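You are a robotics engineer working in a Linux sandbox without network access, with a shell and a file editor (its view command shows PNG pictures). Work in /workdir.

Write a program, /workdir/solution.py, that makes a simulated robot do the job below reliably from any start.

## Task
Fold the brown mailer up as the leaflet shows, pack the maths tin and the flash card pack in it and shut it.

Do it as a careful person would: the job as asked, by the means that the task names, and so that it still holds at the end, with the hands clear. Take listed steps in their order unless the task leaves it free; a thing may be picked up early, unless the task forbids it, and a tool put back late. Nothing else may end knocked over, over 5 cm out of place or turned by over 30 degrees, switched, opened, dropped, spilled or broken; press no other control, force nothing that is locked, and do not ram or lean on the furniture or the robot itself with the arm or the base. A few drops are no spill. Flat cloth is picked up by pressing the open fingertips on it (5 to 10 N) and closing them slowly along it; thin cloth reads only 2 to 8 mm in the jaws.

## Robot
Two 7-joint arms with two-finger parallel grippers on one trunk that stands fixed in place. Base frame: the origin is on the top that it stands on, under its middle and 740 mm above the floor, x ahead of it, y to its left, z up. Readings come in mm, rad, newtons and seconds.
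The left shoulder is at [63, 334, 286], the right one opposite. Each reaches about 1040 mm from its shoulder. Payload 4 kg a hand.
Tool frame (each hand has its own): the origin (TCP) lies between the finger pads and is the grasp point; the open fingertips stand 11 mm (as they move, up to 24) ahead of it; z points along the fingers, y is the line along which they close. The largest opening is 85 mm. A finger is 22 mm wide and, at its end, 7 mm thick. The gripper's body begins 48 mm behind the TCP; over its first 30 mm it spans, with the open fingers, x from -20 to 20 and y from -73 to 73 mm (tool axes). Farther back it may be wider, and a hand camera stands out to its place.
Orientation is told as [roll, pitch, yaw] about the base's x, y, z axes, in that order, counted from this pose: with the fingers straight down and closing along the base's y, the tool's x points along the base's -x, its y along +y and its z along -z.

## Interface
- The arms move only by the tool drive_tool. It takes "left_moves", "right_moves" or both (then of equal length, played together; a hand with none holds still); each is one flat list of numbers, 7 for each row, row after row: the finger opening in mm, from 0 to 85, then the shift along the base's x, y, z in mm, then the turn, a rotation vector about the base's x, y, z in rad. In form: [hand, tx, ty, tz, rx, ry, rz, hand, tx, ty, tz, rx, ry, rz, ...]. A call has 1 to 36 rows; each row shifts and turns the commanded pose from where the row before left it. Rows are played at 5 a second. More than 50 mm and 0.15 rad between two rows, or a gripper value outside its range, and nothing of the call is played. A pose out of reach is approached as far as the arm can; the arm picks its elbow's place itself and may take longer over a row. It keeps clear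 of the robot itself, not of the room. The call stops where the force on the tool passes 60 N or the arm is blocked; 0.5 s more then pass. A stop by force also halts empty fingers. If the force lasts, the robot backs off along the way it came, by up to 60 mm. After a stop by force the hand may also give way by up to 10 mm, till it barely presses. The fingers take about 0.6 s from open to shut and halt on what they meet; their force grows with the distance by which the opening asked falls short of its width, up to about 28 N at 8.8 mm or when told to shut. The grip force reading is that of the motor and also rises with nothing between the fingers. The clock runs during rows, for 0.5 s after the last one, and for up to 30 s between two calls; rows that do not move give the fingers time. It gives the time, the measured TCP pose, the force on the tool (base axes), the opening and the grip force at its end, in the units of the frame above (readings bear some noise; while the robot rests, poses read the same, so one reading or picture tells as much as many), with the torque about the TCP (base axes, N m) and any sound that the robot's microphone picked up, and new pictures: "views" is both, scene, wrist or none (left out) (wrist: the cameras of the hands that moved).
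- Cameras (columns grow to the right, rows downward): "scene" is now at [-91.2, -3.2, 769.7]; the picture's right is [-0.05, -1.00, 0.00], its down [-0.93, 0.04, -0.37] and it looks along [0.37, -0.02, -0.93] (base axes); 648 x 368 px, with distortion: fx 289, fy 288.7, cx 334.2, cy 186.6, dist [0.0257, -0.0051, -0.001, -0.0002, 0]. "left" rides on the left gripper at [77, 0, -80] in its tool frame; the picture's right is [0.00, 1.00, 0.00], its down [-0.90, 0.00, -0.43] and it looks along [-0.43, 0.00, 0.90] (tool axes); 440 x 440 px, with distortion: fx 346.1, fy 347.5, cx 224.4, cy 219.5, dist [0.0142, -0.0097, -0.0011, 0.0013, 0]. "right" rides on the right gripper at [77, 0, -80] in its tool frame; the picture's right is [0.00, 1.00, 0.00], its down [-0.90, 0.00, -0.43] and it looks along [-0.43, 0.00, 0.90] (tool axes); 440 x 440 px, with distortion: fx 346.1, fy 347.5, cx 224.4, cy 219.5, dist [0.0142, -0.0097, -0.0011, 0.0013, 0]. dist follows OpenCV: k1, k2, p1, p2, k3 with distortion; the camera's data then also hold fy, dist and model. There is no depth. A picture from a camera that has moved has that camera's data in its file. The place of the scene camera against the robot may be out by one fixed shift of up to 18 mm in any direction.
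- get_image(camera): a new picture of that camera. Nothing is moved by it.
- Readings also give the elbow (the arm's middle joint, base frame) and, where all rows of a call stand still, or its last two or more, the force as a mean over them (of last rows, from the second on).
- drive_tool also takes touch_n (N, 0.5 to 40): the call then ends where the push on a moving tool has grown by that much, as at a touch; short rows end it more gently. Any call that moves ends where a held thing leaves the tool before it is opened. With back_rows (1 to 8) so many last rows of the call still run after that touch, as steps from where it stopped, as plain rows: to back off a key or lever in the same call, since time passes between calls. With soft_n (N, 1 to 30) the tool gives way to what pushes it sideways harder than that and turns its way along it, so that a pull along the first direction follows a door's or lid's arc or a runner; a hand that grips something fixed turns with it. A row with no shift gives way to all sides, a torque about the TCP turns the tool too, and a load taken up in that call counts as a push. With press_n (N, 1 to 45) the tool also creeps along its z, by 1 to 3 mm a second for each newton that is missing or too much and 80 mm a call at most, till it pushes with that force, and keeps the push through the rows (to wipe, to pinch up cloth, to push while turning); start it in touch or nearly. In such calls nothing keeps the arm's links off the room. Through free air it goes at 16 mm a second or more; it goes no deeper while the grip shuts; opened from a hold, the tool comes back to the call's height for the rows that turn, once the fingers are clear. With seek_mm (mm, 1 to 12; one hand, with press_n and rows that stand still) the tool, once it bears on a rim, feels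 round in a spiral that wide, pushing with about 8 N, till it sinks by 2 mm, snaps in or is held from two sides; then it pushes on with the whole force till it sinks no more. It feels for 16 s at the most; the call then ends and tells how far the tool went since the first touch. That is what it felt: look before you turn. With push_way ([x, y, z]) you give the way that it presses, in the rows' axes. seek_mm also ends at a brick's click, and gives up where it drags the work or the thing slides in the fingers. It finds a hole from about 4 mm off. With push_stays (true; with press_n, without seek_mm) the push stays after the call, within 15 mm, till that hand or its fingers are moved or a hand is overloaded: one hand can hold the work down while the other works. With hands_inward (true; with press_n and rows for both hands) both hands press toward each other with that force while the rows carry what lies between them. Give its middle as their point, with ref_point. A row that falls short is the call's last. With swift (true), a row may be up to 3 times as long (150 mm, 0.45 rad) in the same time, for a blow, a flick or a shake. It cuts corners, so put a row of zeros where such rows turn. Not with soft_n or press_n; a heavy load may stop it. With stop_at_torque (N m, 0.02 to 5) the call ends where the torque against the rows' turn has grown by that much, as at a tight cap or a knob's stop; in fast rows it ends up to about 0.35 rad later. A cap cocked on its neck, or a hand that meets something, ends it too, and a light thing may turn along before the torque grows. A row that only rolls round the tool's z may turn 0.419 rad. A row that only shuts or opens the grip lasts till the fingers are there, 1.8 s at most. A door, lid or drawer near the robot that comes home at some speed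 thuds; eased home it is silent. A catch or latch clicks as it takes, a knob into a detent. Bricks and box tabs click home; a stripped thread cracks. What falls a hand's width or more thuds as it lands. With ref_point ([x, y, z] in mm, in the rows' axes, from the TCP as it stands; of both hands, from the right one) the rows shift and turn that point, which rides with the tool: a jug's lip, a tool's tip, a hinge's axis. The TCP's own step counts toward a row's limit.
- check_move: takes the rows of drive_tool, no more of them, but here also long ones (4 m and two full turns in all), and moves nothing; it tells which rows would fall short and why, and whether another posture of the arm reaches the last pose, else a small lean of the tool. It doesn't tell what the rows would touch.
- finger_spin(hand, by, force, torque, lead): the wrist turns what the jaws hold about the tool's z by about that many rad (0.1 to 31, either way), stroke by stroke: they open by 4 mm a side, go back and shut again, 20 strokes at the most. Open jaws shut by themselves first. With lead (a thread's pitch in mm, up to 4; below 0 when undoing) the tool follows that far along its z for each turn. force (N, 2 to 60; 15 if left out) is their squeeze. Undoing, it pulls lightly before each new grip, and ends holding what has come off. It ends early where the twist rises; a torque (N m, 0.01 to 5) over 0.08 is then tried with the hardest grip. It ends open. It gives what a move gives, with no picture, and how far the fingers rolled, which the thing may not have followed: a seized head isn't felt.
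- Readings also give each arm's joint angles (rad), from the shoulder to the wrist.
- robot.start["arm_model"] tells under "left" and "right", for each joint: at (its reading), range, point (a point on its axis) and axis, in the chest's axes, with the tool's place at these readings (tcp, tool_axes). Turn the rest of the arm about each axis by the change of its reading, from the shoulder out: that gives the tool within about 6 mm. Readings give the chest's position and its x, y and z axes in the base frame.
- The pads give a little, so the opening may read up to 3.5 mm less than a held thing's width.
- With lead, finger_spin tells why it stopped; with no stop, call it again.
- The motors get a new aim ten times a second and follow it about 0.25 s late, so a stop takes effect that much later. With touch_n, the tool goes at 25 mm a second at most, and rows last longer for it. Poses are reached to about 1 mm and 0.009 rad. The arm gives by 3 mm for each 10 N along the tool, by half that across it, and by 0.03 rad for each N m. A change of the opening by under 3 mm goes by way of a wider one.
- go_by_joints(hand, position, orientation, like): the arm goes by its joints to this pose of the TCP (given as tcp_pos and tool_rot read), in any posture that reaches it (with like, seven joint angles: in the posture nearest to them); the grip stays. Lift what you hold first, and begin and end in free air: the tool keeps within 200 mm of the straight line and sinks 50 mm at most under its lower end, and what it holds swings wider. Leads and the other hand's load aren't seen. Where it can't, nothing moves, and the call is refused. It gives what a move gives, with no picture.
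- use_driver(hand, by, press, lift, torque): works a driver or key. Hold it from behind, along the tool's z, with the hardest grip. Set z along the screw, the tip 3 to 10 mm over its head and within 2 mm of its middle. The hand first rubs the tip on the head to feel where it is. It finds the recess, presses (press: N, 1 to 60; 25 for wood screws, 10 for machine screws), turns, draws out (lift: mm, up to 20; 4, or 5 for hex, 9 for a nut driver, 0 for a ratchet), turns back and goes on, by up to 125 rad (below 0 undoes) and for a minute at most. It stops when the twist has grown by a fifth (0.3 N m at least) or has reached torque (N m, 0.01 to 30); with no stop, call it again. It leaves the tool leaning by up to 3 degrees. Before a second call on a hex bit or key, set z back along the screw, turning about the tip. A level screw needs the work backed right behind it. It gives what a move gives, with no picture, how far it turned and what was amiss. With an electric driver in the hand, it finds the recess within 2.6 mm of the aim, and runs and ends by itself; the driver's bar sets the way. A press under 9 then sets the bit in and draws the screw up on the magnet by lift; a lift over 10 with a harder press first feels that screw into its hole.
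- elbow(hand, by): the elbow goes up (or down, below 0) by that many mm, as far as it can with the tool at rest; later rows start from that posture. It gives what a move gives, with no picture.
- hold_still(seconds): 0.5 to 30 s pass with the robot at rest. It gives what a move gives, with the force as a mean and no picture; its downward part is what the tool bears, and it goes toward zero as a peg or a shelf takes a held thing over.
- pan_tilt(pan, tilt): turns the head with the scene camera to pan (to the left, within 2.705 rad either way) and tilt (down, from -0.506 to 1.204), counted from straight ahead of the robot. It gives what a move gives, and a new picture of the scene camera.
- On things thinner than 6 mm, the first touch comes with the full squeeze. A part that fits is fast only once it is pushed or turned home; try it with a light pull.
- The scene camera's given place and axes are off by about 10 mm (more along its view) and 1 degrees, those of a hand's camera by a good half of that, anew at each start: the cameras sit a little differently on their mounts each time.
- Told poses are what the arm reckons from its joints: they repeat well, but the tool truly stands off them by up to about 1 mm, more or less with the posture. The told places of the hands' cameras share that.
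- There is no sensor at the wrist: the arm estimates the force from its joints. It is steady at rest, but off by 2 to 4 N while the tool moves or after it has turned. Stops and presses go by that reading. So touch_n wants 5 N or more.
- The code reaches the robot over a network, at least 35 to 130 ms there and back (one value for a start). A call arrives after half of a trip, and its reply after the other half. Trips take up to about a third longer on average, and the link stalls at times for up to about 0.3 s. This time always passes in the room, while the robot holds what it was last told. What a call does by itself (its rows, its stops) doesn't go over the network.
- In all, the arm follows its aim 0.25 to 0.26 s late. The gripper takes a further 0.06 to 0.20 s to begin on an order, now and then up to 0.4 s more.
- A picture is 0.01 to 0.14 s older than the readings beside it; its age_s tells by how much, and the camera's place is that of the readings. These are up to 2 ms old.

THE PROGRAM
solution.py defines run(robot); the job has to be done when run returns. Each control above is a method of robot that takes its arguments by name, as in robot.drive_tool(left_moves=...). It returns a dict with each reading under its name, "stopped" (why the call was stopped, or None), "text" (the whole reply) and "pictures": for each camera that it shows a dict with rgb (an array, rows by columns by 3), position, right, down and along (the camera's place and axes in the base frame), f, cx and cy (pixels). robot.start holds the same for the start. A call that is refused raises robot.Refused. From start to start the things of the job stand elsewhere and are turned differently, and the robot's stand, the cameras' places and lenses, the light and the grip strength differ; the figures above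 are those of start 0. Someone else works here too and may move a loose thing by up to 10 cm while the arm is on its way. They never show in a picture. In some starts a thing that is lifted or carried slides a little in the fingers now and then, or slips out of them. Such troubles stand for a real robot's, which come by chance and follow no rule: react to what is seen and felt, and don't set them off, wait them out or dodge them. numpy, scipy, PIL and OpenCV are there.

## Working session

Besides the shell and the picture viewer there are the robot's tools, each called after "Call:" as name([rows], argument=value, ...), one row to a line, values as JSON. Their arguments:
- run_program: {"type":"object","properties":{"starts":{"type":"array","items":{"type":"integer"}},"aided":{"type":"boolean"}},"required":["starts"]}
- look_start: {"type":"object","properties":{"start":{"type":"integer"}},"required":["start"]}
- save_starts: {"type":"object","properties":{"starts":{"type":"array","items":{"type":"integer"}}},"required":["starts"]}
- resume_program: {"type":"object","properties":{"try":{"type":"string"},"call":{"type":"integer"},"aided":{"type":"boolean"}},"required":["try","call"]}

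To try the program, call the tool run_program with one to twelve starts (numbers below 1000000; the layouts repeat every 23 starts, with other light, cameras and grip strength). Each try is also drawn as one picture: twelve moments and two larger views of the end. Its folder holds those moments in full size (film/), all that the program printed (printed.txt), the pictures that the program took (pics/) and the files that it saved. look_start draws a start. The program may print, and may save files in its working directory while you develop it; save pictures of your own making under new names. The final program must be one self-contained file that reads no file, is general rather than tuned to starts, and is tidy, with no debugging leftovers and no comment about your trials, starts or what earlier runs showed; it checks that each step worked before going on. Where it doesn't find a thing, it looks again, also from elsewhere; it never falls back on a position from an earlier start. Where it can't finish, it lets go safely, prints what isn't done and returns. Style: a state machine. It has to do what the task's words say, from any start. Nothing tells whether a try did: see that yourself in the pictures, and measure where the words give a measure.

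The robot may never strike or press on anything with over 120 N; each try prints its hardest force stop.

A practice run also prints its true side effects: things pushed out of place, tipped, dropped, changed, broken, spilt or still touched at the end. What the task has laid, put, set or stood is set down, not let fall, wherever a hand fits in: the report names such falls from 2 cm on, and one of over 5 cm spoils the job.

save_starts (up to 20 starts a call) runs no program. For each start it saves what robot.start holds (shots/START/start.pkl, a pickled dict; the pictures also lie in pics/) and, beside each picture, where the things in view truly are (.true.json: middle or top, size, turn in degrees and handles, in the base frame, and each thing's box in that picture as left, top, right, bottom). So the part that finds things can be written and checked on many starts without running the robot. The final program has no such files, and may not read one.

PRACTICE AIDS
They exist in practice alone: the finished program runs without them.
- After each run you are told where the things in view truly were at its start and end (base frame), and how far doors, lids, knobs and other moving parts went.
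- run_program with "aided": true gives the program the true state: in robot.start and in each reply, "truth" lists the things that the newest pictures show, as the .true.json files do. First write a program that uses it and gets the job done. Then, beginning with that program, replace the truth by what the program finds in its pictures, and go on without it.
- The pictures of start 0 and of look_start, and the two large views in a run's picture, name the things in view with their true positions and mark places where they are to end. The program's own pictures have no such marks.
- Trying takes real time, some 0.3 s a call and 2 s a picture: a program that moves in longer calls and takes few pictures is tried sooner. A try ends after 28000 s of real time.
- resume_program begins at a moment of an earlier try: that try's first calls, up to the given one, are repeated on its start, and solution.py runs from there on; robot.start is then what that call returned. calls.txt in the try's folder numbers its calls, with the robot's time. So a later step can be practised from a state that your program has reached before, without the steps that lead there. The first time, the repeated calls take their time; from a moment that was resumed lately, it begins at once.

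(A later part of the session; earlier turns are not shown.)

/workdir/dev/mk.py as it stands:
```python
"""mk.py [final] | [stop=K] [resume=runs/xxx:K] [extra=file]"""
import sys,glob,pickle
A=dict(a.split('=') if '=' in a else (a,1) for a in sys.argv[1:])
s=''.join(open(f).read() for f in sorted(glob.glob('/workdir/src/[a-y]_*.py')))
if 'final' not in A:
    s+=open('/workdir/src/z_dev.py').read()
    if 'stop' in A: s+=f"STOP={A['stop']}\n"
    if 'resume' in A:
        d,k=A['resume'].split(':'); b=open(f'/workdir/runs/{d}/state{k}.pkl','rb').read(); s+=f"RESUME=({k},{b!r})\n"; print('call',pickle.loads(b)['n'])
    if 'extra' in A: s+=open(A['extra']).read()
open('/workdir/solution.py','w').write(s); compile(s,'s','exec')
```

```bash
cd /workdir/dev; python3 mk.py final; cd ..; cp solution.py dev/final_v3.py; wc -l solution.py; awk 'length>120' solution.py | wc -l; python3 -m pyflakes solution.py 2>&1 | head; grep -n "open(\|pickle\|truth\|print(" solution.py; sed -n '/def fold_ears/,$p' solution.py
```

```text
1512 solution.py
0
python3.13: No module named pyflakes
621:    def footprint(self, slabs, margin):
1006:            if (self.table.footprint(item.slabs(), 0) & self.table.footprint(swept, 10)).any():
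1008:                taken = self.table.footprint(other.slabs(), 40)
1010:                    self.way_aside(item, self.table.footprint(area, 20) | taken, TRUNK)
1302:            yield from self.way_aside(item, self.table.footprint(self.mailer.slabs() + other.slabs(), 30), walls)
1505:            print(f"Could not {state}: {problem}")
1510:                print("Not done:", ", ".join(names[names.index(state):]))
1512:    print("The mailer is folded, packed and shut.")
    def fold_ears(self, side):
        """Push both ears of one side in past square with the shut fingers."""
        rig, box = self.rig, self.hold_front(-side, ("ears", side))
        ears = {("front ear", side): HALF_DEPTH, ("back ear", side): -75}
        self.doubts = list(ears)
        for name, u in ears.items():
            def push(angle, radius=42, above=0):
                swivel = np.clip((angle - 30) / 60, 0, 1) * (u < 0)  # keeps the hand off the lid's wing
                heading = side * (90 - 45 * swivel)
                place = [u - np.sign(u) * radius * sin(angle), side * (101 + radius * cos(angle)),
                         28 + 1.2 * (abs(u) - HALF_DEPTH) * max(sin(angle), 0) + above]
                return eased(box.hand(place, aim(heading, heading, 38 - 12 * swivel), 0), side)

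            if self.folds[name] < 65:
                rig.go(side, push(-25, 110, 50), push(-30, 80), push(-45))
                rig.go(side, *map(push, (0, 30, 60, 90, 115, 135)), step=12, rest=9)
                self.folds[name] = 82
                rig.go(side, *map(push, (115, 90, 60, 35)), push(30, 90), step=15)
        rig.go(side, eased(box.hand([30, 230 * side, 110], aim(90 * side, 90 * side, 30), 0), side))
        self.stand_ready(side)
        self.look(side, check=ears)
        require(min(self.folds[name] for name in ears) >= 65, "an ear has sprung back")

    def raise_side(self, side):
        """Tip the mailer, get the shut fingers under one side flap and crease it upward."""
        rig, wall = self.rig, ("outer", side)
        box = self.hold_front(-side, ("ears", side))
        held, self.doubts = rig.told[-side], [wall]

        def under(out, z):
            return eased(box.hand([0, side * (HALF_WIDTH + out), z], aim(90 * side, 90 * side, 42), 0), side)

        def arc(angle, radius=102):
            return under(radius * cos(angle), radius * sin(angle))

        rig.go(side, under(170, 70))
        rig.move({-side: [tipped(box, with_front(box, held, -8), side, 8)], side: [under(165, 10)]}, turn=3.5)
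        rig.go(side, under(106, 10), step=15)
        rig.go(-side, held, step=15, turn=3)
        rig.go(side, *map(arc, (20, 40, 60, 80)), step=15, rest=6)
        self.folds[wall] = 38
        rig.go(side, arc(60), arc(35), arc(25, 160), under(165, 140), step=20)
        self.stand_ready(side)
        self.look(side, check=[wall])
        require(self.folds[wall] > 25, "a side wall has stayed flat")

    def rolled(self, side):
        return self.folds["outer", side] > 76

    def roll_wall(self, side):
        """Roll a side wall over its ears and press it down till its two tabs click into their slots."""
        rig, self.doubts = self.rig, [wall_shapes(side)]
        box = self.hold_front(side, ("roll", side))
        self.hold_ears_down(-side, box)
        rig.grip(side, 40)
        rig.go(side, rig.told[side].raised(100), box.hand([40, 200 * side, 170], aim(45 * side), 85))
        box = self.look(side, check=["back"])
        require(self.mailer.state["back"] > 78, "the back wall is not held upright")
        if self.rolled(side):
            rig.go(side, eased(side_grip(box, side, -62, 140, 0, 80), side), side_grip(box, side, -62, 80, 0, 80))
            rig.go(side, side_grip(box, side, -62, 24, 0, 80), side_grip(box, side, -33, 18, -2, 36), step=10)
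        else:
            self.wipe_over(side, box)
        self.squeeze(side, box)
        self.folds.update({**wall_shapes(side)[-1], "front": 86, ("front ear", side): 90, ("back ear", side): 90})
        box = self.look(side, check=self.doubts)
        require(self.rolled(side), "a side wall has come undone")
        self.press_wall(side, box, 0)
        require(rig.clicks >= 2 * sum(map(self.rolled, HAND)), "the tabs have not clicked home")
        self.holder = None
        rig.move({s: [rig.told[s].moved(box.axes @ shift) for shift in ((5, 0, 60), (40, 0, 110))] for s in HAND})
        self.stand_ready(LEFT, RIGHT)

    def hold_ears_down(self, side, box):
        """Keep the front and back walls upright, so that their ears leave room for the wall that goes over them."""
        rig, back = self.rig, np.clip(self.mailer.state["back"], 58, 80)

        def on_ears(angle, above=0, ahead=0):
            rear = 29 * sin(angle) - 58 * cos(angle) - HALF_DEPTH
            place = [rear + ahead, 108 * side, 29 * cos(angle) + 58 * sin(angle) - 2 + above]
            opening = min(31 - rear, 85)
            return box.hand(place, aim(90 * side), opening, (0, -side * (opening / 2 + 3.5)))

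        rig.go(side, on_ears(back, 105, 40))
        if self.rolled(side):
            self.press_wall(side, box, 90 * side)
        else:
            rig.go(side, on_ears(back, 75), on_ears(back, 14))
            rig.go(side, *map(on_ears, np.linspace(back, 88, 3)), step=3)
        self.folds["back"] = 87

    def press_wall(self, side, box, heading):
        for heights, step in (([100, 76], 30), ([58.5], 4)):
            self.rig.go(side, *(box.hand([5, 103 * side, z], aim(heading), 0) for z in heights), step=step)

    def wipe_over(self, side, box):
        """Stand a side wall up and wipe the inner wall down inside it."""
        rig = self.rig

        def way(*points):
            return [side_grip(box, side, *point) for point in points]

        if self.folds["top", side] < 35:
            raising = way((150, 130, 25, 20), (142, 20, 25, 20), (112, 24, 25, 20), (95, 60, 25, 50), (70, 88, 25, 50),
                          (40, 106, 25, 50), (10, 112, 25, 50))
            bending = way((-12, 104, 25, 50), (-28, 90, 22, 50))
        else:  # creased already: the outer finger does the raising
            raising = way((70, 170, 40, 85), (40, 90, 55, 85), (0, 92, 55, 85), (-17, 107, 55, 85), (-32, 115, 55, 85))
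            bending = way((-48, 117, 55, 85), (-48, 92, 38, 68))
        rig.go(side, *(eased(pose, side) for pose in raising[:2]))
        rig.go(side, *(eased(pose, side) for pose in raising[2:]), step=15)
        rig.go(side, *bending, *way((-38, 68, 18, 48), (-36, 52, 12, 42), (-34, 36, 6, 38), (-33, 16, -2, 36)),
               step=6, turn=4)

    def squeeze(self, side, box):
        """Lift the tabs across the floor to their slots, and stroke the wall downward to draw them in."""
        rig = self.rig

        def astride(z, opening, lean=0):
            return side_grip(box, side, -3 - opening / 2, z, lean, opening)

        for point in ((-27, 18, -2, 29), (-20, 21, 1, 22), (-13, 23, 4, 14)):
            rig.go(side, side_grip(box, side, *point), step=4, turn=1.5, rest=1)
        for _ in range(4):
            rig.go(side, astride(23, 0, 2), rest=3)
            if rig.width(side) > 11.5:  # the tabs have stuck on the floor
                rig.go(side, *(astride(23, 0, lean) for lean in (8, 8, 0)), turn=2, rest=2)
            if rig.width(side) <= 11.5:
                break
            rig.grip(side, rig.width(side) + 3.5)
        require(6 < rig.width(side) <= 11.5, "an inner wall has not come down over the ears")
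        if self.folds["top", side] >= 35:  # rolled a second time, the wall has too much spring for the stroke alone
            rig.go(side, astride(21, 7.5))
            self.press_across(-side, box)
        rig.go(side, *(astride(z, 4) for z in (21, -3, 4)), step=1.5)
        rig.go(side, astride(6, 30), astride(6, 30), astride(20, 50))
        rig.go(side, side_grip(box, side, -46, 26, 0, 85), side_grip(box, side, -66, 30, 0, 85), step=10)
        rig.go(side, rig.told[side].raised(95), step=25)

    def press_across(self, side, box):
        """Reach across the box and press down the wall that the other hand holds."""
        def on_wall(z, away=0):
            return box.hand([48, (away - 108) * side, z], aim(55 * side, 55 * side, 68), 0)

        self.rig.go(side, self.rig.told[side].raised(50), on_wall(115, 120), on_wall(82, 60), on_wall(82), step=25)
        self.rig.go(side, on_wall(58.5), step=4, rest=10)
        self.rig.go(side, on_wall(82), on_wall(82, 60), on_wall(115, 120), step=25)

    def obstacles(self, item, side, fixed):
        """What a hand has to keep clear of, with the other arm at rest."""
        other, idle = self.cards if item is self.tin else self.tin, rest_pose(-side)
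        elbow = shoulder(-side) + 420 * unit(unit((idle.wrist - shoulder(-side)) * [1, 1, 0]) + 3 * Z)
        return np.vstack([fixed, rod(shoulder(-side), elbow, 70), hand_balls(idle), other.balls(other.frame)])

    def holds(self, item, fixed):
        around = {side: self.obstacles(item, side, fixed) for side in HAND}
        return [hold for hold in Hold.all(item)
                if all(hold.allows(pose, around[hold.side]) for pose in [hold.at(item.frame),
                                                                         *hold.approach(item.frame)[1:]])]

    def way_aside(self, item, taken, fixed):
        """Ways to a free spot, first to those from which the item can go straight into the box."""
        holds, spots = self.holds(item, fixed), self.table.spots(item, taken)
        packing = [hold for hold in Hold.all(item) if hold.fits_box and hold.lean >= 0]
        around = {side: self.obstacles(item, side, fixed) for side in HAND}

        def handy(spot):
            return any(np.linalg.norm(pose.wrist - shoulder(hold.side)) > WRIST_RANGE[0] + 8
                       and hold.allows(pose, around[hold.side])
                       for hold in packing if hold.side * spot.origin[1] > 0 for pose in [hold.at(spot)])

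        start = lifted(item.frame, 35)
        for route in [], *([Frame(start.origin + 150 * about(Z, way) @ X, start.axes)] for way in (0, 60, -60)):
            for choice in filter(handy, spots), spots:
                for spot, hold in itertools.product(choice, holds[:10]):
                    if hold.allows(hold.at(spot), around[hold.side]):
                        yield hold, hold.carry([start, *route, lifted(spot, 35)], around[hold.side]), spot

    def way_in(self, item, level):
        """Ways into the box, over a side wall; failing those, to a handier spot."""
        box, beyond = self.mailer.frame, self.beyond_box(item)
        walls = np.vstack([TRUNK, self.mailer.balls(np.clip(beyond / 7 - 15, -15, 12))])
        side = np.sign(box.local(item.frame.origin)[1])
        route = [box.point([u, v * side, 85]) for u, v in ((60, 190), (6, 110), (5, 0)) if v < max(beyond + 110, 1)]
        for hold in self.holds(item, walls):
            if hold.fits_box:
                yaw = box.yaw - 90 * hold.side - hold.heading
                stops = [lifted(item.frame, 35 if beyond > 220 else 85)]
                stops += [Frame(place, about(Z, yaw)) for place in route]
                if beyond > 80 or abs(wrap(yaw - item.frame.yaw)) < 90:
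                    yield hold, hold.carry(stops, TRUNK), Frame(box.point([2, 0, level]), about(Z, yaw))
        other = self.cards if item is self.tin else self.tin
        if beyond > 0:
            yield from self.way_aside(item, self.table.footprint(self.mailer.slabs() + other.slabs(), 30), walls)

    def shift(self, item, ways):
        """Pick an item up and set it down, by the first of `ways()` that the arm can go."""
        rig = self.rig
        hold, way, goal = self.reach_for(item, ways)
        side, grasp, self.carried = hold.side, hold.at(item.frame), item
        rig.go(side, hold.approach(item.frame)[-1], step=20)
        require(abs(self.slid(item, side)) < 12, f"the {item.name} has been moved")
        rig.go(side, grasp, grasp.grip(way[0].opening), step=15, rest=3)
        require(abs(rig.width(side) - item.size[1]) < 6, f"the {item.name} is not between the fingers")
        require(abs(self.slid(item, side)) < 12, f"the {item.name} has been moved")
        rig.go(side, *way, step=25, laden=True)
        require(abs(rig.width(side) - item.size[1]) < 6, f"the {item.name} has slipped out of the fingers")
        item.put(hold.held(rig.told[side]))
        down = hold.at(goal, way[0].opening).moved(-self.slid(item, side) * goal.axes[:, 0])
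        rig.go(side, down.raised(way[-1].place[2] - down.place[2]), down.raised(12), step=20, laden=True)
        rig.go(side, down, step=5, laden=True)
        item.put(goal)
        rig.grip(side, item.size[1] + 14)
        rig.go(side, rig.told[side].raised(40), eased(rig.told[side].raised(120), side), step=25)
        seen = self.spot(item, [rig.view(HAND[side])], 60)
        self.leave(side)
        require(seen, f"the {item.name} is not where it was set down")
        self.carried = None

    def reach_for(self, item, ways):
        """Hover over an item, and choose the way anew for as long as the item turns out to lie elsewhere."""
        for _ in range(4):
            hold, way, goal = self.hover(item, ways())
            planned = item.frame
            seen = self.spot(item, self.views(hold.side), 140)
            moved = np.linalg.norm(item.frame.origin - planned.origin)
            if seen and moved < 10 and abs(wrap(item.frame.yaw - planned.yaw)) < 6:
                return hold, way, goal
            self.leave(hold.side)
            if not seen:
                self.find(item)
        raise Setback(f"the {item.name} is not where it was seen")

    def hover(self, item, ways):
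        """Bring a hand over an item, for the first way that proves to be in reach."""
        rig = self.rig
        for hold, way, goal in itertools.islice((choice for choice in ways if choice[1]), 12):
            high, near, low = hold.approach(item.frame)
            try:
                rig.swing(-hold.side, rest_pose(-hold.side))
                rig.swing(hold.side, high)
            except rig.robot.Refused:
                continue
            if rig.can_go(hold.side, [near, low, hold.at(item.frame), *way, hold.at(goal)]):
                rig.go(hold.side, near)
                return hold, way, goal
        raise Setback(f"no hand can move the {item.name}")

    def leave(self, side):
        pose = self.rig.told[side]
        self.rig.go(side, eased(pose.moved([40, 0, max(260 - pose.place[2], 0)]), side).grip(85))

    def room_around(self, item):
        """The least distance from an item to the walls and the lid, below zero where it sticks out."""
        corners = self.mailer.frame.local(item.slabs()[0].reshape(-1, 3))
        return ((HALF_DEPTH, LID_HALF_WIDTH, WALL) - np.abs(corners)).min()

    def pack(self, item):
        """Lay the tin on the floor of the box and the cards on the tin, clear of where the lid's flaps go."""
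        level = CARD if item is self.tin else CARD + self.tin.size[2]
        for _ in range(3):
            self.look()
            if self.room_around(item) > -5 and not any(way for _, way, _ in self.way_in(item, level)):
                return
            self.shift(item, lambda: self.way_in(item, level))
            if self.room_around(item) > 11:
                return
        require(self.room_around(item) > -5, f"the {item.name} is not in the box")

    def fold_wing(self, side):
        """One hand holds the lid by its tuck flap; the other wipes a wing round and squeezes it flat."""
        rig, self.doubts = self.rig, [LID_SHAPES, ("wing", side)]
        if self.folds["tuck"] > 25 and self.folds["wing", side] > 90:
            return
        self.stand_ready(LEFT, RIGHT)
        lid = lid_frame(self.look(LEFT, RIGHT))

        def on_tuck(along, opening):
            return lid.hand([0, -5 * side, along], aim(90 * side), opening)

        rig.go(-side, Pose([350, -150 * side, 320], aim(20 * side), 50), on_tuck(230, 50))
        lid = lid_frame(self.look(side))
        rig.go(-side, on_tuck(215, 50), on_tuck(140, 50), on_tuck(140, 0), step=25, rest=3)
        require(1.2 < rig.width(-side) < 7, "the tuck flap is not between the fingers")
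        self.slide(-side, ("wing", side))
        lid = lid_frame(self.look(side))

        def way(*points):
            return [wing_grip(lid, side, *point) for point in points]

        rig.go(side, *way((20, 100, 48, 110), (-25, 90, 48, 90), (-25, 33, 48)))
        rig.go(side, *way((10, 31, 48), (28, 19, 48), (38, 0, 48), (36, -15, 42), (28, -25, 33), (16, -28, 21)), step=5)
        rig.go(side, *way((1.5, -28, 0)), step=6, rest=30)
        require(5 < rig.width(side) < 12, "a wing has not come round")
        self.folds["wing", side] = 101
        if side == LEFT:
            self.fold_tuck(lid)
        rig.go(side, *way((20, -26, 26), (36, -15, 44), (38, 20, 48), (38, 80, 48, 110)), step=15)
        if side == RIGHT:
            rig.grip(LEFT, 50)
            rig.go(LEFT, rig.told[LEFT].raised(80), Pose([350, 150, 320], aim(-20), 85))

    def fold_tuck(self, lid):
        """With the lid held by its wing, crease the tuck flap just square, as its spring keeps the lid shut."""
        rig = self.rig

        def way(opening, *points):
            return [lid.hand([ahead, 5, along], aim(90, 180, 8), opening, (0, opening / 2)) for ahead, along in points]

        rig.grip(RIGHT, 30)
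        rig.go(RIGHT, rig.told[RIGHT].raised(65), *way(0, (-22, 205), (-22, 205), (-18, 172)), step=25)
        rig.go(RIGHT, *way(0, (10, 170), (28, 158), (39, 140), (41, 126)), step=8)
        rig.go(RIGHT, *way(0, (39, 145), (30, 180)), *way(44, (30, 180)), step=12, rest=2)
        rig.go(RIGHT, *way(44, (36, 152)), *way(43, (40, 135)), *way(41, (39, 122)), step=6)
        self.folds["tuck"] = 98

    def lift_lid(self):
        """Stand a lid that has sprung back upright by its left wing, and take the tuck flap anew."""
        rig, box = self.rig, self.look(LEFT, RIGHT)
        lid, upright = lid_frame(box, self.mailer.state["back"], self.mailer.state["lid"]), lid_frame(box)
        rig.go(LEFT, *(wing_grip(lid, LEFT, 66, *point) for point in ((90, 85, 110), (30, 85), (-24, 85))), step=20)
        rig.go(LEFT, *(wing_grip(frame, LEFT, 44, -24, 45) for frame in (lid, lid, lid, upright)), step=8, turn=3)
        self.folds["lid"] = 0
        upright = lid_frame(self.look(RIGHT))
        self.fold_tuck(upright)
        leaving = (-24, 75), (-24, 75), (80, 75, 110)
        rig.go(LEFT, *(wing_grip(upright, LEFT, 62, *point) for point in leaving), step=15)

    def shut(self):
        """The right hand steers the tuck flap in and presses the lid home; the left one backs the box."""
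        rig, ajar, self.doubts = self.rig, self.folds["lid"] > 65, [LID_SHAPES]
        if not ajar and self.folds["tuck"] < 90:
            self.lift_lid()
        box = self.look()

        def behind(u, z):
            return box.hand([u, 5, z], aim(180, 180, 3), 70)

        def on_lid(fold, lean):
            return box.hand(box.local(lid_frame(box, 88, fold).point([-2, 0, 102])), aim(90, 0, lean), 46, (0, -25))

        if ajar:
            rig.go(RIGHT, on_lid(66, 10).raised(70), on_lid(66, 10))
        else:
            lowering = (0, 42, -12), (15, 42, -2), (30, 43, 10), (45, 44, 22)
            rig.go(RIGHT, *(corner_grip(box, *point) for point in lowering), step=8, turn=3.5)
            self.folds["lid"] = 45
        clear = min(box.local(self.look().origin)[0] - 94, -100)  # the box may have slid back
        rig.go(LEFT, *(box.hand([-20, 230, 170], aim(heading), 70) for heading in (20, -60, -130)),
               box.hand([-95, 110, 170], aim(-160), 70), behind(clear, 130), behind(clear, 40))
        rig.go(LEFT, behind(-80, 40), step=6)
        for fold, lean in () if ajar else ((54, 28), (62, 33), (68, 36), (74, 38)):
            rig.go(RIGHT, corner_grip(box, fold, 46, lean, tuck=106), step=6, turn=3.5)
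            require(rig.force(RIGHT)[2] < 20, "the lid has caught on a wall")
        self.folds.update({**LID_SHAPES[-1], "back": 87})
        rig.go(RIGHT, on_lid(77, 10), on_lid(84, -8), on_lid(91, -8), step=5, turn=3.5, rest=2)
        rig.move({RIGHT: [rig.told[RIGHT].raised(100)], LEFT: [behind(-100, 60), behind(-100, 200)]})
        self.stand_ready(RIGHT, LEFT)
        self.look(LEFT, RIGHT, check=[LID_SHAPES, *map(wall_shapes, HAND)])
        require(self.mailer.state["lid"] + self.mailer.state["back"] > 171, "the lid has not stayed shut")
        require(all(map(self.rolled, HAND)), "a side wall has come undone")


# ---------------------------------------------------------------- the state machine

TRIES = 6

STATES = {  # state: (step, next state)
    "find the things": (Job.survey, "make room"),
    "make room": (Job.clear_room, "raise the front wall"),
    "raise the front wall": (Job.raise_front, "raise the back wall"),
    "raise the back wall": (Job.raise_back, "fold the right ears"),
    "fold the right ears": (lambda job: job.fold_ears(RIGHT), "fold the left ears"),
    "fold the left ears": (lambda job: job.fold_ears(LEFT), "raise the left wall"),
    "raise the left wall": (lambda job: job.raise_side(LEFT), "raise the right wall"),
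    "raise the right wall": (lambda job: job.raise_side(RIGHT), "roll the right wall"),
    "roll the right wall": (lambda job: job.roll_wall(RIGHT), "roll the left wall"),
    "roll the left wall": (lambda job: job.roll_wall(LEFT), "pack the maths tin"),
    "pack the maths tin": (lambda job: job.pack(job.tin), "pack the flash cards"),
    "pack the flash cards": (lambda job: job.pack(job.cards), "fold the right wing"),
    "fold the right wing": (lambda job: job.fold_wing(RIGHT), "fold the left wing and the tuck flap"),
    "fold the left wing and the tuck flap": (lambda job: job.fold_wing(LEFT), "shut the lid"),
    "shut the lid": (Job.shut, "done"),
}


def run(robot):
    job, state, setbacks = Job(robot), "find the things", 0
    while state != "done":
        step, following = STATES[state]
        try:
            if setbacks:
                job.take_stock()
            step(job)
            state, setbacks, job.doubts = following, 0, []
        except (Setback, robot.Refused) as problem:
            print(f"Could not {state}: {problem}")
            job.let_go()
            setbacks += 1
            if setbacks == TRIES:
                names = list(STATES)
                print("Not done:", ", ".join(names[names.index(state):]))
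                return
    print("The mailer is folded, packed and shut.")
```

Call:
run_program(starts=[207,208,209,210,211,212,213,214,215,216,217,218])

```text
start 207: the program ran to its end; ended at 678 s after 351 calls; force stops 0; side effects: none; picture: runs/096_start207/film.png
truly, at the start (base frame, mm): brown mailer middle [183.0, -128.0, 2.0], turned 122.0 degrees; maths tin middle [247.0, -449.0, 9.0], turned -152.0 degrees; brown mailer inside top [179.0, -130.0, 3.0], turned 122.0 degrees; flash card pack middle [71.0, 168.0, 9.0], turned 109.0 degrees; brown mailer front wall middle [266.0, -76.0, 2.0], turned to 0.0 degrees (shut 90.0, open 0.0); brown mailer left front ear middle [336.0, -191.0, 2.0], turned to -0.0 degrees (shut 90.0, open 0.0); brown mailer right front ear middle [193.0, 38.0, 2.0], turned to -0.0 degrees (shut 90.0, open 0.0); brown mailer left outer wall middle [257.0, -247.0, 2.0], turned to 0.0 degrees (shut 90.0, open 0.0); brown mailer left wall top middle [275.0, -276.0, 2.0], turned to 0.0 degrees (shut 90.0, open 0.0); brown mailer left inner wall middle [293.0, -305.0, 2.0], turned to 0.0 degrees (shut 90.0, open 0.0); brown mailer right outer wall middle [109.0, -9.0, 2.0], turned to 0.0 degrees (shut 90.0, open 0.0); brown mailer right wall top middle [90.0, 20.0, 2.0], turned to 0.0 degrees (shut 90.0, open 0.0); brown mailer back wall middle [99.0, -180.0, 2.0], turned to -0.0 degrees (shut 90.0, open 0.0); brown mailer left back ear middle [172.0, -294.0, 2.0], turned to 0.0 degrees (shut 90.0, open 0.0); brown mailer right inner wall middle [72.0, 50.0, 2.0], turned to 0.0 degrees (shut 90.0, open 0.0); brown mailer right back ear middle [29.0, -65.0, 2.0], turned to 0.0 degrees (shut 90.0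, open 0.0)
truly, at the end (base frame, mm): brown mailer middle [233.0, -2.0, 2.0], turned 53.0 degrees; brown mailer right wall top middle [296.0, 83.0, 65.0], turned to 89.9 degrees (shut 90.0, open 0.0); brown mailer right outer wall middle [298.0, 85.0, 33.0], turned to 89.5 degrees (shut 90.0, open 0.0); brown mailer right inner wall middle [294.0, 79.0, 34.0], turned to 89.5 degrees (shut 90.0, open 0.0); brown mailer right lid wing middle [287.0, 73.0, 43.0], turned to 103.2 degrees (shut 90.0, open 0.0); brown mailer right front ear middle [328.0, 59.0, 34.0], turned to 89.5 degrees (shut 90.0, open 0.0); brown mailer front wall middle [289.0, -43.0, 33.0], turned to 84.7 degrees (shut 90.0, open 0.0); brown mailer tuck flap middle [283.0, -39.0, 39.0], turned to 87.5 degrees (shut 90.0, open 0.0); brown mailer left front ear middle [202.0, -109.0, 34.0], turned to 89.5 degrees (shut 90.0, open 0.0); brown mailer left wall top middle [170.0, -86.0, 65.0], turned to 90.7 degrees (shut 90.0, open 0.0); brown mailer lid middle [230.0, 1.0, 66.0], turned to 90.9 degrees (shut 90.0, open 0.0); brown mailer left lid wing middle [176.0, -74.0, 43.0], turned to 101.3 degrees (shut 90.0, open 0.0); brown mailer left inner wall middle [172.0, -83.0, 33.0], turned to 88.6 degrees (shut 90.0, open 0.0); brown mailer left outer wall middle [168.0, -89.0, 33.0], turned to 89.5 degrees (shut 90.0, open 0.0); brown mailer back wall middle [179.0, 39.0, 33.0], turned to 87.7 degrees (shut 90.0, open 0.0)
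truly, parts that move: brown mailer front wall turns from 90 (shut) to 0 (open) degrees: 0 at the start, 0 to 90.1 on the way, 84.7 at the end; brown mailer left front ear turns from 90 (shut) to 0 (open) degrees: -0 at the start, -0 to 148.8 on the way, 89.5 at the end; brown mailer right front ear turns from 90 (shut) to 0 (open) degrees: -0 at the start, -0 to 152.7 on the way, 89.5 at the end; brown mailer left outer wall turns from 90 (shut) to 0 (open) degrees: 0 at the start, 0 to 90.4 on the way, 89.5 at the end; brown mailer left wall top turns from 90 (shut) to 0 (open) degrees: 0 at the start, 0 to 98.2 on the way, 90.7 at the end; brown mailer left inner wall turns from 90 (shut) to 0 (open) degrees: 0 at the start, 0 to 109.1 on the way, 88.6 at the end; brown mailer right outer wall turns from 90 (shut) to 0 (open) degrees: 0 at the start, 0 to 90.4 on the way, 89.5 at the end; brown mailer right wall top turns from 90 (shut) to 0 (open) degrees: 0 at the start, 0 to 93.5 on the way, 89.9 at the end
The mailer is folded, packed and shut.

start 208: the program ran to its end; ended at 699 s after 369 calls; force stops 0; side effects: none; picture: runs/096_start208/film.png
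truly, at the start (base frame, mm): brown mailer middle [222.0, -74.0, 2.0], turned 107.0 degrees; maths tin middle [261.0, -404.0, 9.0], turned -168.0 degrees; brown mailer inside top [218.0, -75.0, 3.0], turned 107.0 degrees; flash card pack middle [247.0, 367.0, 9.0], turned 128.0 degrees; brown mailer left front ear middle [353.0, -175.0, 2.0], turned to -0.0 degrees (shut 90.0, open 0.0); brown mailer left inner wall middle [282.0, -274.0, 2.0], turned to 0.0 degrees (shut 90.0, open 0.0); brown mailer right front ear middle [275.0, 83.0, 2.0], turned to -0.0 degrees (shut 90.0, open 0.0); brown mailer left wall top middle [272.0, -241.0, 2.0], turned to 0.0 degrees (shut 90.0, open 0.0); brown mailer front wall middle [315.0, -46.0, 2.0], turned to 0.0 degrees (shut 90.0, open 0.0); brown mailer left outer wall middle [262.0, -208.0, 2.0], turned to 0.0 degrees (shut 90.0, open 0.0); brown mailer right outer wall middle [181.0, 60.0, 2.0], turned to 0.0 degrees (shut 90.0, open 0.0); brown mailer right wall top middle [171.0, 93.0, 2.0], turned to 0.0 degrees (shut 90.0, open 0.0); brown mailer right inner wall middle [161.0, 126.0, 2.0], turned to 0.0 degrees (shut 90.0, open 0.0); brown mailer left back ear middle [168.0, -231.0, 2.0], turned to 0.0 degrees (shut 90.0, open 0.0); brown mailer right back ear middle [90.0, 27.0, 2.0], turned to 0.0 degrees (shut 90.0, open 0.0); brown mailer back wall middle [128.0, -102.0, 2.0], turned to -0.0 degrees (shut 90.0, open 0.0)
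truly, at the end (base frame, mm): brown mailer middle [228.0, 3.0, 2.0], turned 54.0 degrees; brown mailer right wall top middle [290.0, 88.0, 65.0], turned to 86.4 degrees (shut 90.0, open 0.0); brown mailer right outer wall middle [292.0, 90.0, 33.0], turned to 89.6 degrees (shut 90.0, open 0.0); brown mailer right front ear middle [322.0, 64.0, 34.0], turned to 89.5 degrees (shut 90.0, open 0.0); brown mailer right inner wall middle [288.0, 84.0, 34.0], turned to 92.9 degrees (shut 90.0, open 0.0); brown mailer right lid wing middle [281.0, 77.0, 42.0], turned to 103.2 degrees (shut 90.0, open 0.0); brown mailer front wall middle [284.0, -38.0, 33.0], turned to 84.7 degrees (shut 90.0, open 0.0); brown mailer tuck flap middle [279.0, -35.0, 38.0], turned to 88.2 degrees (shut 90.0, open 0.0); brown mailer left front ear middle [198.0, -106.0, 34.0], turned to 89.5 degrees (shut 90.0, open 0.0); brown mailer left wall top middle [166.0, -83.0, 65.0], turned to 90.1 degrees (shut 90.0, open 0.0); brown mailer lid middle [225.0, 4.0, 65.0], turned to 90.5 degrees (shut 90.0, open 0.0); brown mailer left lid wing middle [173.0, -71.0, 42.0], turned to 101.6 degrees (shut 90.0, open 0.0); brown mailer left outer wall middle [164.0, -85.0, 33.0], turned to 89.5 degrees (shut 90.0, open 0.0); brown mailer back wall middle [174.0, 42.0, 33.0], turned to 88.7 degrees (shut 90.0, open 0.0)
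truly, parts that move: brown mailer left front ear turns from 90 (shut) to 0 (open) degrees: -0 at the start, -0 to 152.5 on the way, 89.5 at the end; brown mailer left inner wall turns from 90 (shut) to 0 (open) degrees: 0 at the start, 0 to 109.7 on the way, 89.2 at the end; brown mailer right front ear turns from 90 (shut) to 0 (open) degrees: -0 at the start, -0 to 147.5 on the way, 89.5 at the end; brown mailer left wall top turns from 90 (shut) to 0 (open) degrees: 0 at the start, 0 to 99.1 on the way, 90.1 at the end; brown mailer front wall turns from 90 (shut) to 0 (open) degrees: 0 at the start, 0 to 90 on the way, 84.7 at the end; brown mailer left outer wall turns from 90 (shut) to 0 (open) degrees: 0 at the start, 0 to 90.4 on the way, 89.5 at the end; brown mailer right outer wall turns from 90 (shut) to 0 (open) degrees: 0 at the start, 0 to 90.4 on the way, 89.6 at the end; brown mailer right wall top turns from 90 (shut) to 0 (open) degrees: 0 at the start, 0 to 93.3 on the way, 86.4 at the end
Could not pack the maths tin: stopped in row 8 (right hand): the held thing left the tool; the commanded pose is now the measured one
The mailer is folded, packed and shut.

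start 209: the program ran to its end; ended at 627 s after 333 calls; force stops 0; side effects: none; picture: runs/096_start209/film.png
truly, at the start (base frame, mm): brown mailer middle [272.0, 168.0, 2.0], turned 78.0 degrees; maths tin middle [133.0, -154.0, 9.0], turned 113.0 degrees; brown mailer inside top [268.0, 169.0, 3.0], turned 78.0 degrees; flash card pack middle [221.0, 508.0, 9.0], turned 16.0 degrees; brown mailer left front ear middle [339.0, 16.0, 2.0], turned to -0.0 degrees (shut 90.0, open 0.0); brown mailer front wall middle [368.0, 148.0, 2.0], turned to 0.0 degrees (shut 90.0, open 0.0); brown mailer left outer wall middle [243.0, 31.0, 2.0], turned to 0.0 degrees (shut 90.0, open 0.0); brown mailer left wall top middle [236.0, -3.0, 2.0], turned to 0.0 degrees (shut 90.0, open 0.0); brown mailer left inner wall middle [229.0, -37.0, 2.0], turned to 0.0 degrees (shut 90.0, open 0.0); brown mailer left back ear middle [150.0, 56.0, 2.0], turned to 0.0 degrees (shut 90.0, open 0.0); brown mailer right front ear middle [394.0, 280.0, 2.0], turned to -0.0 degrees (shut 90.0, open 0.0); brown mailer right inner wall middle [315.0, 373.0, 2.0], turned to 0.0 degrees (shut 90.0, open 0.0); brown mailer back wall middle [176.0, 188.0, 2.0], turned to -0.0 degrees (shut 90.0, open 0.0); brown mailer right wall top middle [308.0, 339.0, 2.0], turned to 0.0 degrees (shut 90.0, open 0.0); brown mailer right outer wall middle [301.0, 305.0, 2.0], turned to 0.0 degrees (shut 90.0, open 0.0); brown mailer left lid wing middle [55.0, 90.0, 2.0], turned to 0.0 degrees (shut 90.0, open 0.0)
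truly, at the end (base frame, mm): brown mailer middle [237.0, -1.0, 2.0], turned 54.0 degrees; brown mailer right wall top middle [299.0, 85.0, 65.0], turned to 88.9 degrees (shut 90.0, open 0.0); brown mailer right outer wall middle [301.0, 87.0, 33.0], turned to 89.5 degrees (shut 90.0, open 0.0); brown mailer right inner wall middle [297.0, 82.0, 34.0], turned to 90.4 degrees (shut 90.0, open 0.0); brown mailer right lid wing middle [289.0, 75.0, 43.0], turned to 103.1 degrees (shut 90.0, open 0.0); brown mailer right front ear middle [331.0, 61.0, 34.0], turned to 89.5 degrees (shut 90.0, open 0.0); brown mailer front wall middle [293.0, -41.0, 33.0], turned to 84.6 degrees (shut 90.0, open 0.0); brown mailer tuck flap middle [288.0, -37.0, 39.0], turned to 87.7 degrees (shut 90.0, open 0.0); brown mailer left front ear middle [208.0, -109.0, 34.0], turned to 89.5 degrees (shut 90.0, open 0.0); brown mailer left wall top middle [175.0, -86.0, 65.0], turned to 89.8 degrees (shut 90.0, open 0.0); brown mailer left lid wing middle [182.0, -75.0, 43.0], turned to 101.2 degrees (shut 90.0, open 0.0); brown mailer lid middle [234.0, 2.0, 66.0], turned to 90.7 degrees (shut 90.0, open 0.0); brown mailer left outer wall middle [174.0, -89.0, 33.0], turned to 89.5 degrees (shut 90.0, open 0.0); brown mailer back wall middle [182.0, 39.0, 33.0], turned to 87.9 degrees (shut 90.0, open 0.0)
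truly, parts that move: brown mailer left front ear turns from 90 (shut) to 0 (open) degrees: -0 at the start, -0 to 151.8 on the way, 89.5 at the end; brown mailer front wall turns from 90 (shut) to 0 (open) degrees: 0 at the start, 0 to 90.1 on the way, 84.6 at the end; brown mailer left outer wall turns from 90 (shut) to 0 (open) degrees: 0 at the start, 0 to 90.4 on the way, 89.5 at the end; brown mailer left wall top turns from 90 (shut) to 0 (open) degrees: 0 at the start, 0 to 99.4 on the way, 89.8 at the end; brown mailer left inner wall turns from 90 (shut) to 0 (open) degrees: 0 at the start, 0 to 109.3 on the way, 89.5 at the end; brown mailer left back ear turns from 90 (shut) to 0 (open) degrees: 0 at the start, 0 to 146.8 on the way, 89.6 at the end; brown mailer right front ear turns from 90 (shut) to 0 (open) degrees: -0 at the start, -0 to 152.9 on the way, 89.5 at the end; brown mailer right inner wall turns from 90 (shut) to 0 (open) degrees: 0 at the start, 0 to 109.6 on the way, 90.4 at the end
The mailer is folded, packed and shut.

start 210: the program ran to its end; ended at 674 s after 351 calls; force stops 0; side effects: none; picture: runs/096_start210/film.png
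truly, at the start (base frame, mm): brown mailer middle [257.0, 50.0, 2.0], turned 107.0 degrees; maths tin middle [205.0, -326.0, 9.0], turned -59.0 degrees; brown mailer inside top [253.0, 49.0, 3.0], turned 107.0 degrees; flash card pack middle [205.0, 343.0, 9.0], turned 14.0 degrees; brown mailer left front ear middle [389.0, -50.0, 2.0], turned to -0.0 degrees (shut 90.0, open 0.0); brown mailer left inner wall middle [318.0, -150.0, 2.0], turned to 0.0 degrees (shut 90.0, open 0.0); brown mailer left wall top middle [308.0, -117.0, 2.0], turned to 0.0 degrees (shut 90.0, open 0.0); brown mailer left outer wall middle [298.0, -84.0, 2.0], turned to 0.0 degrees (shut 90.0, open 0.0); brown mailer right front ear middle [310.0, 207.0, 2.0], turned to -0.0 degrees (shut 90.0, open 0.0); brown mailer front wall middle [350.0, 79.0, 2.0], turned to 0.0 degrees (shut 90.0, open 0.0); brown mailer left back ear middle [204.0, -107.0, 2.0], turned to 0.0 degrees (shut 90.0, open 0.0); brown mailer right wall top middle [205.0, 217.0, 2.0], turned to 0.0 degrees (shut 90.0, open 0.0); brown mailer right outer wall middle [216.0, 184.0, 2.0], turned to 0.0 degrees (shut 90.0, open 0.0); brown mailer right inner wall middle [195.0, 250.0, 2.0], turned to 0.0 degrees (shut 90.0, open 0.0); brown mailer back wall middle [163.0, 21.0, 2.0], turned to -0.0 degrees (shut 90.0, open 0.0); brown mailer left lid wing middle [105.0, -123.0, 2.0], turned to 0.0 degrees (shut 90.0, open 0.0)
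truly, at the end (base frame, mm): brown mailer middle [230.0, 2.0, 2.0], turned 53.0 degrees; brown mailer right wall top middle [293.0, 86.0, 65.0], turned to 90.7 degrees (shut 90.0, open 0.0); brown mailer right outer wall middle [295.0, 89.0, 33.0], turned to 89.5 degrees (shut 90.0, open 0.0); brown mailer right inner wall middle [291.0, 83.0, 33.0], turned to 88.6 degrees (shut 90.0, open 0.0); brown mailer right front ear middle [325.0, 62.0, 34.0], turned to 89.5 degrees (shut 90.0, open 0.0); brown mailer right lid wing middle [285.0, 75.0, 42.0], turned to 103.2 degrees (shut 90.0, open 0.0); brown mailer front wall middle [286.0, -40.0, 33.0], turned to 84.8 degrees (shut 90.0, open 0.0); brown mailer tuck flap middle [281.0, -36.0, 38.0], turned to 88.9 degrees (shut 90.0, open 0.0); brown mailer left front ear middle [198.0, -106.0, 34.0], turned to 89.5 degrees (shut 90.0, open 0.0); brown mailer left wall top middle [167.0, -82.0, 64.0], turned to 91.2 degrees (shut 90.0, open 0.0); brown mailer lid middle [228.0, 3.0, 65.0], turned to 89.9 degrees (shut 90.0, open 0.0); brown mailer left lid wing middle [174.0, -72.0, 42.0], turned to 101.2 degrees (shut 90.0, open 0.0); brown mailer left inner wall middle [169.0, -79.0, 33.0], turned to 88.1 degrees (shut 90.0, open 0.0); brown mailer left outer wall middle [165.0, -85.0, 33.0], turned to 89.5 degrees (shut 90.0, open 0.0); brown mailer back wall middle [177.0, 42.0, 33.0], turned to 89.4 degrees (shut 90.0, open 0.0)
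truly, parts that move: brown mailer left front ear turns from 90 (shut) to 0 (open) degrees: -0 at the start, -0 to 151.9 on the way, 89.5 at the end; brown mailer left inner wall turns from 90 (shut) to 0 (open) degrees: 0 at the start, 0 to 109.8 on the way, 88.1 at the end; brown mailer left wall top turns from 90 (shut) to 0 (open) degrees: 0 at the start, 0 to 99.2 on the way, 91.2 at the end; brown mailer left outer wall turns from 90 (shut) to 0 (open) degrees: 0 at the start, 0 to 90.4 on the way, 89.5 at the end; brown mailer right front ear turns from 90 (shut) to 0 (open) degrees: -0 at the start, -0 to 152.6 on the way, 89.5 at the end; brown mailer front wall turns from 90 (shut) to 0 (open) degrees: 0 at the start, 0 to 90 on the way, 84.8 at the end; brown mailer left back ear turns from 90 (shut) to 0 (open) degrees: 0 at the start, -0.1 to 143 on the way, 89.6 at the end; brown mailer right wall top turns from 90 (shut) to 0 (open) degrees: 0 at the start, 0 to 95.5 on the way, 90.7 at the end
The mailer is folded, packed and shut.

start 211: the program ran to its end; ended at 657 s after 352 calls; force stops 0; side effects: none; picture: runs/096_start211/film.png
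truly, at the start (base frame, mm): brown mailer middle [196.0, -13.0, 2.0], turned 78.0 degrees; maths tin middle [194.0, -336.0, 9.0], turned -101.0 degrees; brown mailer inside top [192.0, -12.0, 3.0], turned 78.0 degrees; flash card pack middle [193.0, 400.0, 9.0], turned -164.0 degrees; brown mailer front wall middle [292.0, -33.0, 2.0], turned to 0.0 degrees (shut 90.0, open 0.0); brown mailer left front ear middle [263.0, -165.0, 2.0], turned to -0.0 degrees (shut 90.0, open 0.0); brown mailer right front ear middle [319.0, 99.0, 2.0], turned to -0.0 degrees (shut 90.0, open 0.0); brown mailer right inner wall middle [240.0, 192.0, 2.0], turned to 0.0 degrees (shut 90.0, open 0.0); brown mailer right wall top middle [232.0, 158.0, 2.0], turned to 0.0 degrees (shut 90.0, open 0.0); brown mailer left outer wall middle [167.0, -150.0, 2.0], turned to 0.0 degrees (shut 90.0, open 0.0); brown mailer left wall top middle [160.0, -184.0, 2.0], turned to 0.0 degrees (shut 90.0, open 0.0); brown mailer right outer wall middle [225.0, 124.0, 2.0], turned to 0.0 degrees (shut 90.0, open 0.0); brown mailer left inner wall middle [153.0, -218.0, 2.0], turned to 0.0 degrees (shut 90.0, open 0.0)
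truly, at the end (base frame, mm): brown mailer middle [236.0, -1.0, 2.0], turned 55.0 degrees; brown mailer right wall top middle [296.0, 85.0, 65.0], turned to 87.6 degrees (shut 90.0, open 0.0); brown mailer right outer wall middle [298.0, 88.0, 33.0], turned to 89.5 degrees (shut 90.0, open 0.0); brown mailer right inner wall middle [294.0, 82.0, 34.0], turned to 91.7 degrees (shut 90.0, open 0.0); brown mailer right front ear middle [328.0, 62.0, 34.0], turned to 89.5 degrees (shut 90.0, open 0.0); brown mailer right lid wing middle [287.0, 75.0, 43.0], turned to 103.2 degrees (shut 90.0, open 0.0); brown mailer front wall middle [292.0, -41.0, 33.0], turned to 84.6 degrees (shut 90.0, open 0.0); brown mailer tuck flap middle [287.0, -37.0, 39.0], turned to 87.5 degrees (shut 90.0, open 0.0); brown mailer left front ear middle [207.0, -110.0, 34.0], turned to 89.5 degrees (shut 90.0, open 0.0); brown mailer left wall top middle [175.0, -87.0, 65.0], turned to 89.5 degrees (shut 90.0, open 0.0); brown mailer left lid wing middle [181.0, -76.0, 43.0], turned to 101.3 degrees (shut 90.0, open 0.0); brown mailer lid middle [232.0, 1.0, 66.0], turned to 91.0 degrees (shut 90.0, open 0.0); brown mailer left outer wall middle [173.0, -90.0, 33.0], turned to 89.5 degrees (shut 90.0, open 0.0); brown mailer back wall middle [180.0, 38.0, 33.0], turned to 87.9 degrees (shut 90.0, open 0.0)
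truly, parts that move: brown mailer front wall turns from 90 (shut) to 0 (open) degrees: 0 at the start, 0 to 90.1 on the way, 84.6 at the end; brown mailer left front ear turns from 90 (shut) to 0 (open) degrees: -0 at the start, -0 to 152.3 on the way, 89.5 at the end; brown mailer right front ear turns from 90 (shut) to 0 (open) degrees: -0 at the start, -0 to 153.2 on the way, 89.5 at the end; brown mailer right inner wall turns from 90 (shut) to 0 (open) degrees: 0 at the start, 0 to 109.9 on the way, 91.7 at the end; brown mailer right wall top turns from 90 (shut) to 0 (open) degrees: 0 at the start, 0 to 93.6 on the way, 87.6 at the end; brown mailer left outer wall turns from 90 (shut) to 0 (open) degrees: 0 at the start, 0 to 90.4 on the way, 89.5 at the end; brown mailer left wall top turns from 90 (shut) to 0 (open) degrees: 0 at the start, 0 to 98.2 on the way, 89.5 at the end; brown mailer right outer wall turns from 90 (shut) to 0 (open) degrees: 0 at the start, 0 to 90.4 on the way, 89.5 at the end
The mailer is folded, packed and shut.

start 212: the program ran to its end; ended at 636 s after 332 calls; force stops 0; side effects: none; picture: runs/096_start212/film.png
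truly, at the start (base frame, mm): brown mailer middle [256.0, 94.0, 2.0], turned 65.0 degrees; maths tin middle [249.0, -199.0, 9.0], turned -146.0 degrees; brown mailer inside top [253.0, 96.0, 3.0], turned 65.0 degrees; flash card pack middle [254.0, 473.0, 9.0], turned -67.0 degrees; brown mailer front wall middle [345.0, 53.0, 2.0], turned to 0.0 degrees (shut 90.0, open 0.0); brown mailer left front ear middle [286.0, -69.0, 2.0], turned to -0.0 degrees (shut 90.0, open 0.0); brown mailer right front ear middle [401.0, 175.0, 2.0], turned to -0.0 degrees (shut 90.0, open 0.0); brown mailer left outer wall middle [196.0, -32.0, 2.0], turned to 0.0 degrees (shut 90.0, open 0.0); brown mailer left wall top middle [181.0, -64.0, 2.0], turned to 0.0 degrees (shut 90.0, open 0.0); brown mailer right inner wall middle [346.0, 283.0, 2.0], turned to 0.0 degrees (shut 90.0, open 0.0); brown mailer right outer wall middle [316.0, 221.0, 2.0], turned to 0.0 degrees (shut 90.0, open 0.0); brown mailer left inner wall middle [167.0, -95.0, 2.0], turned to 0.0 degrees (shut 90.0, open 0.0); brown mailer right wall top middle [331.0, 252.0, 2.0], turned to 0.0 degrees (shut 90.0, open 0.0); brown mailer back wall middle [168.0, 136.0, 2.0], turned to -0.0 degrees (shut 90.0, open 0.0); brown mailer left back ear middle [111.0, 14.0, 2.0], turned to 0.0 degrees (shut 90.0, open 0.0); brown mailer right back ear middle [227.0, 258.0, 2.0], turned to 0.0 degrees (shut 90.0, open 0.0)
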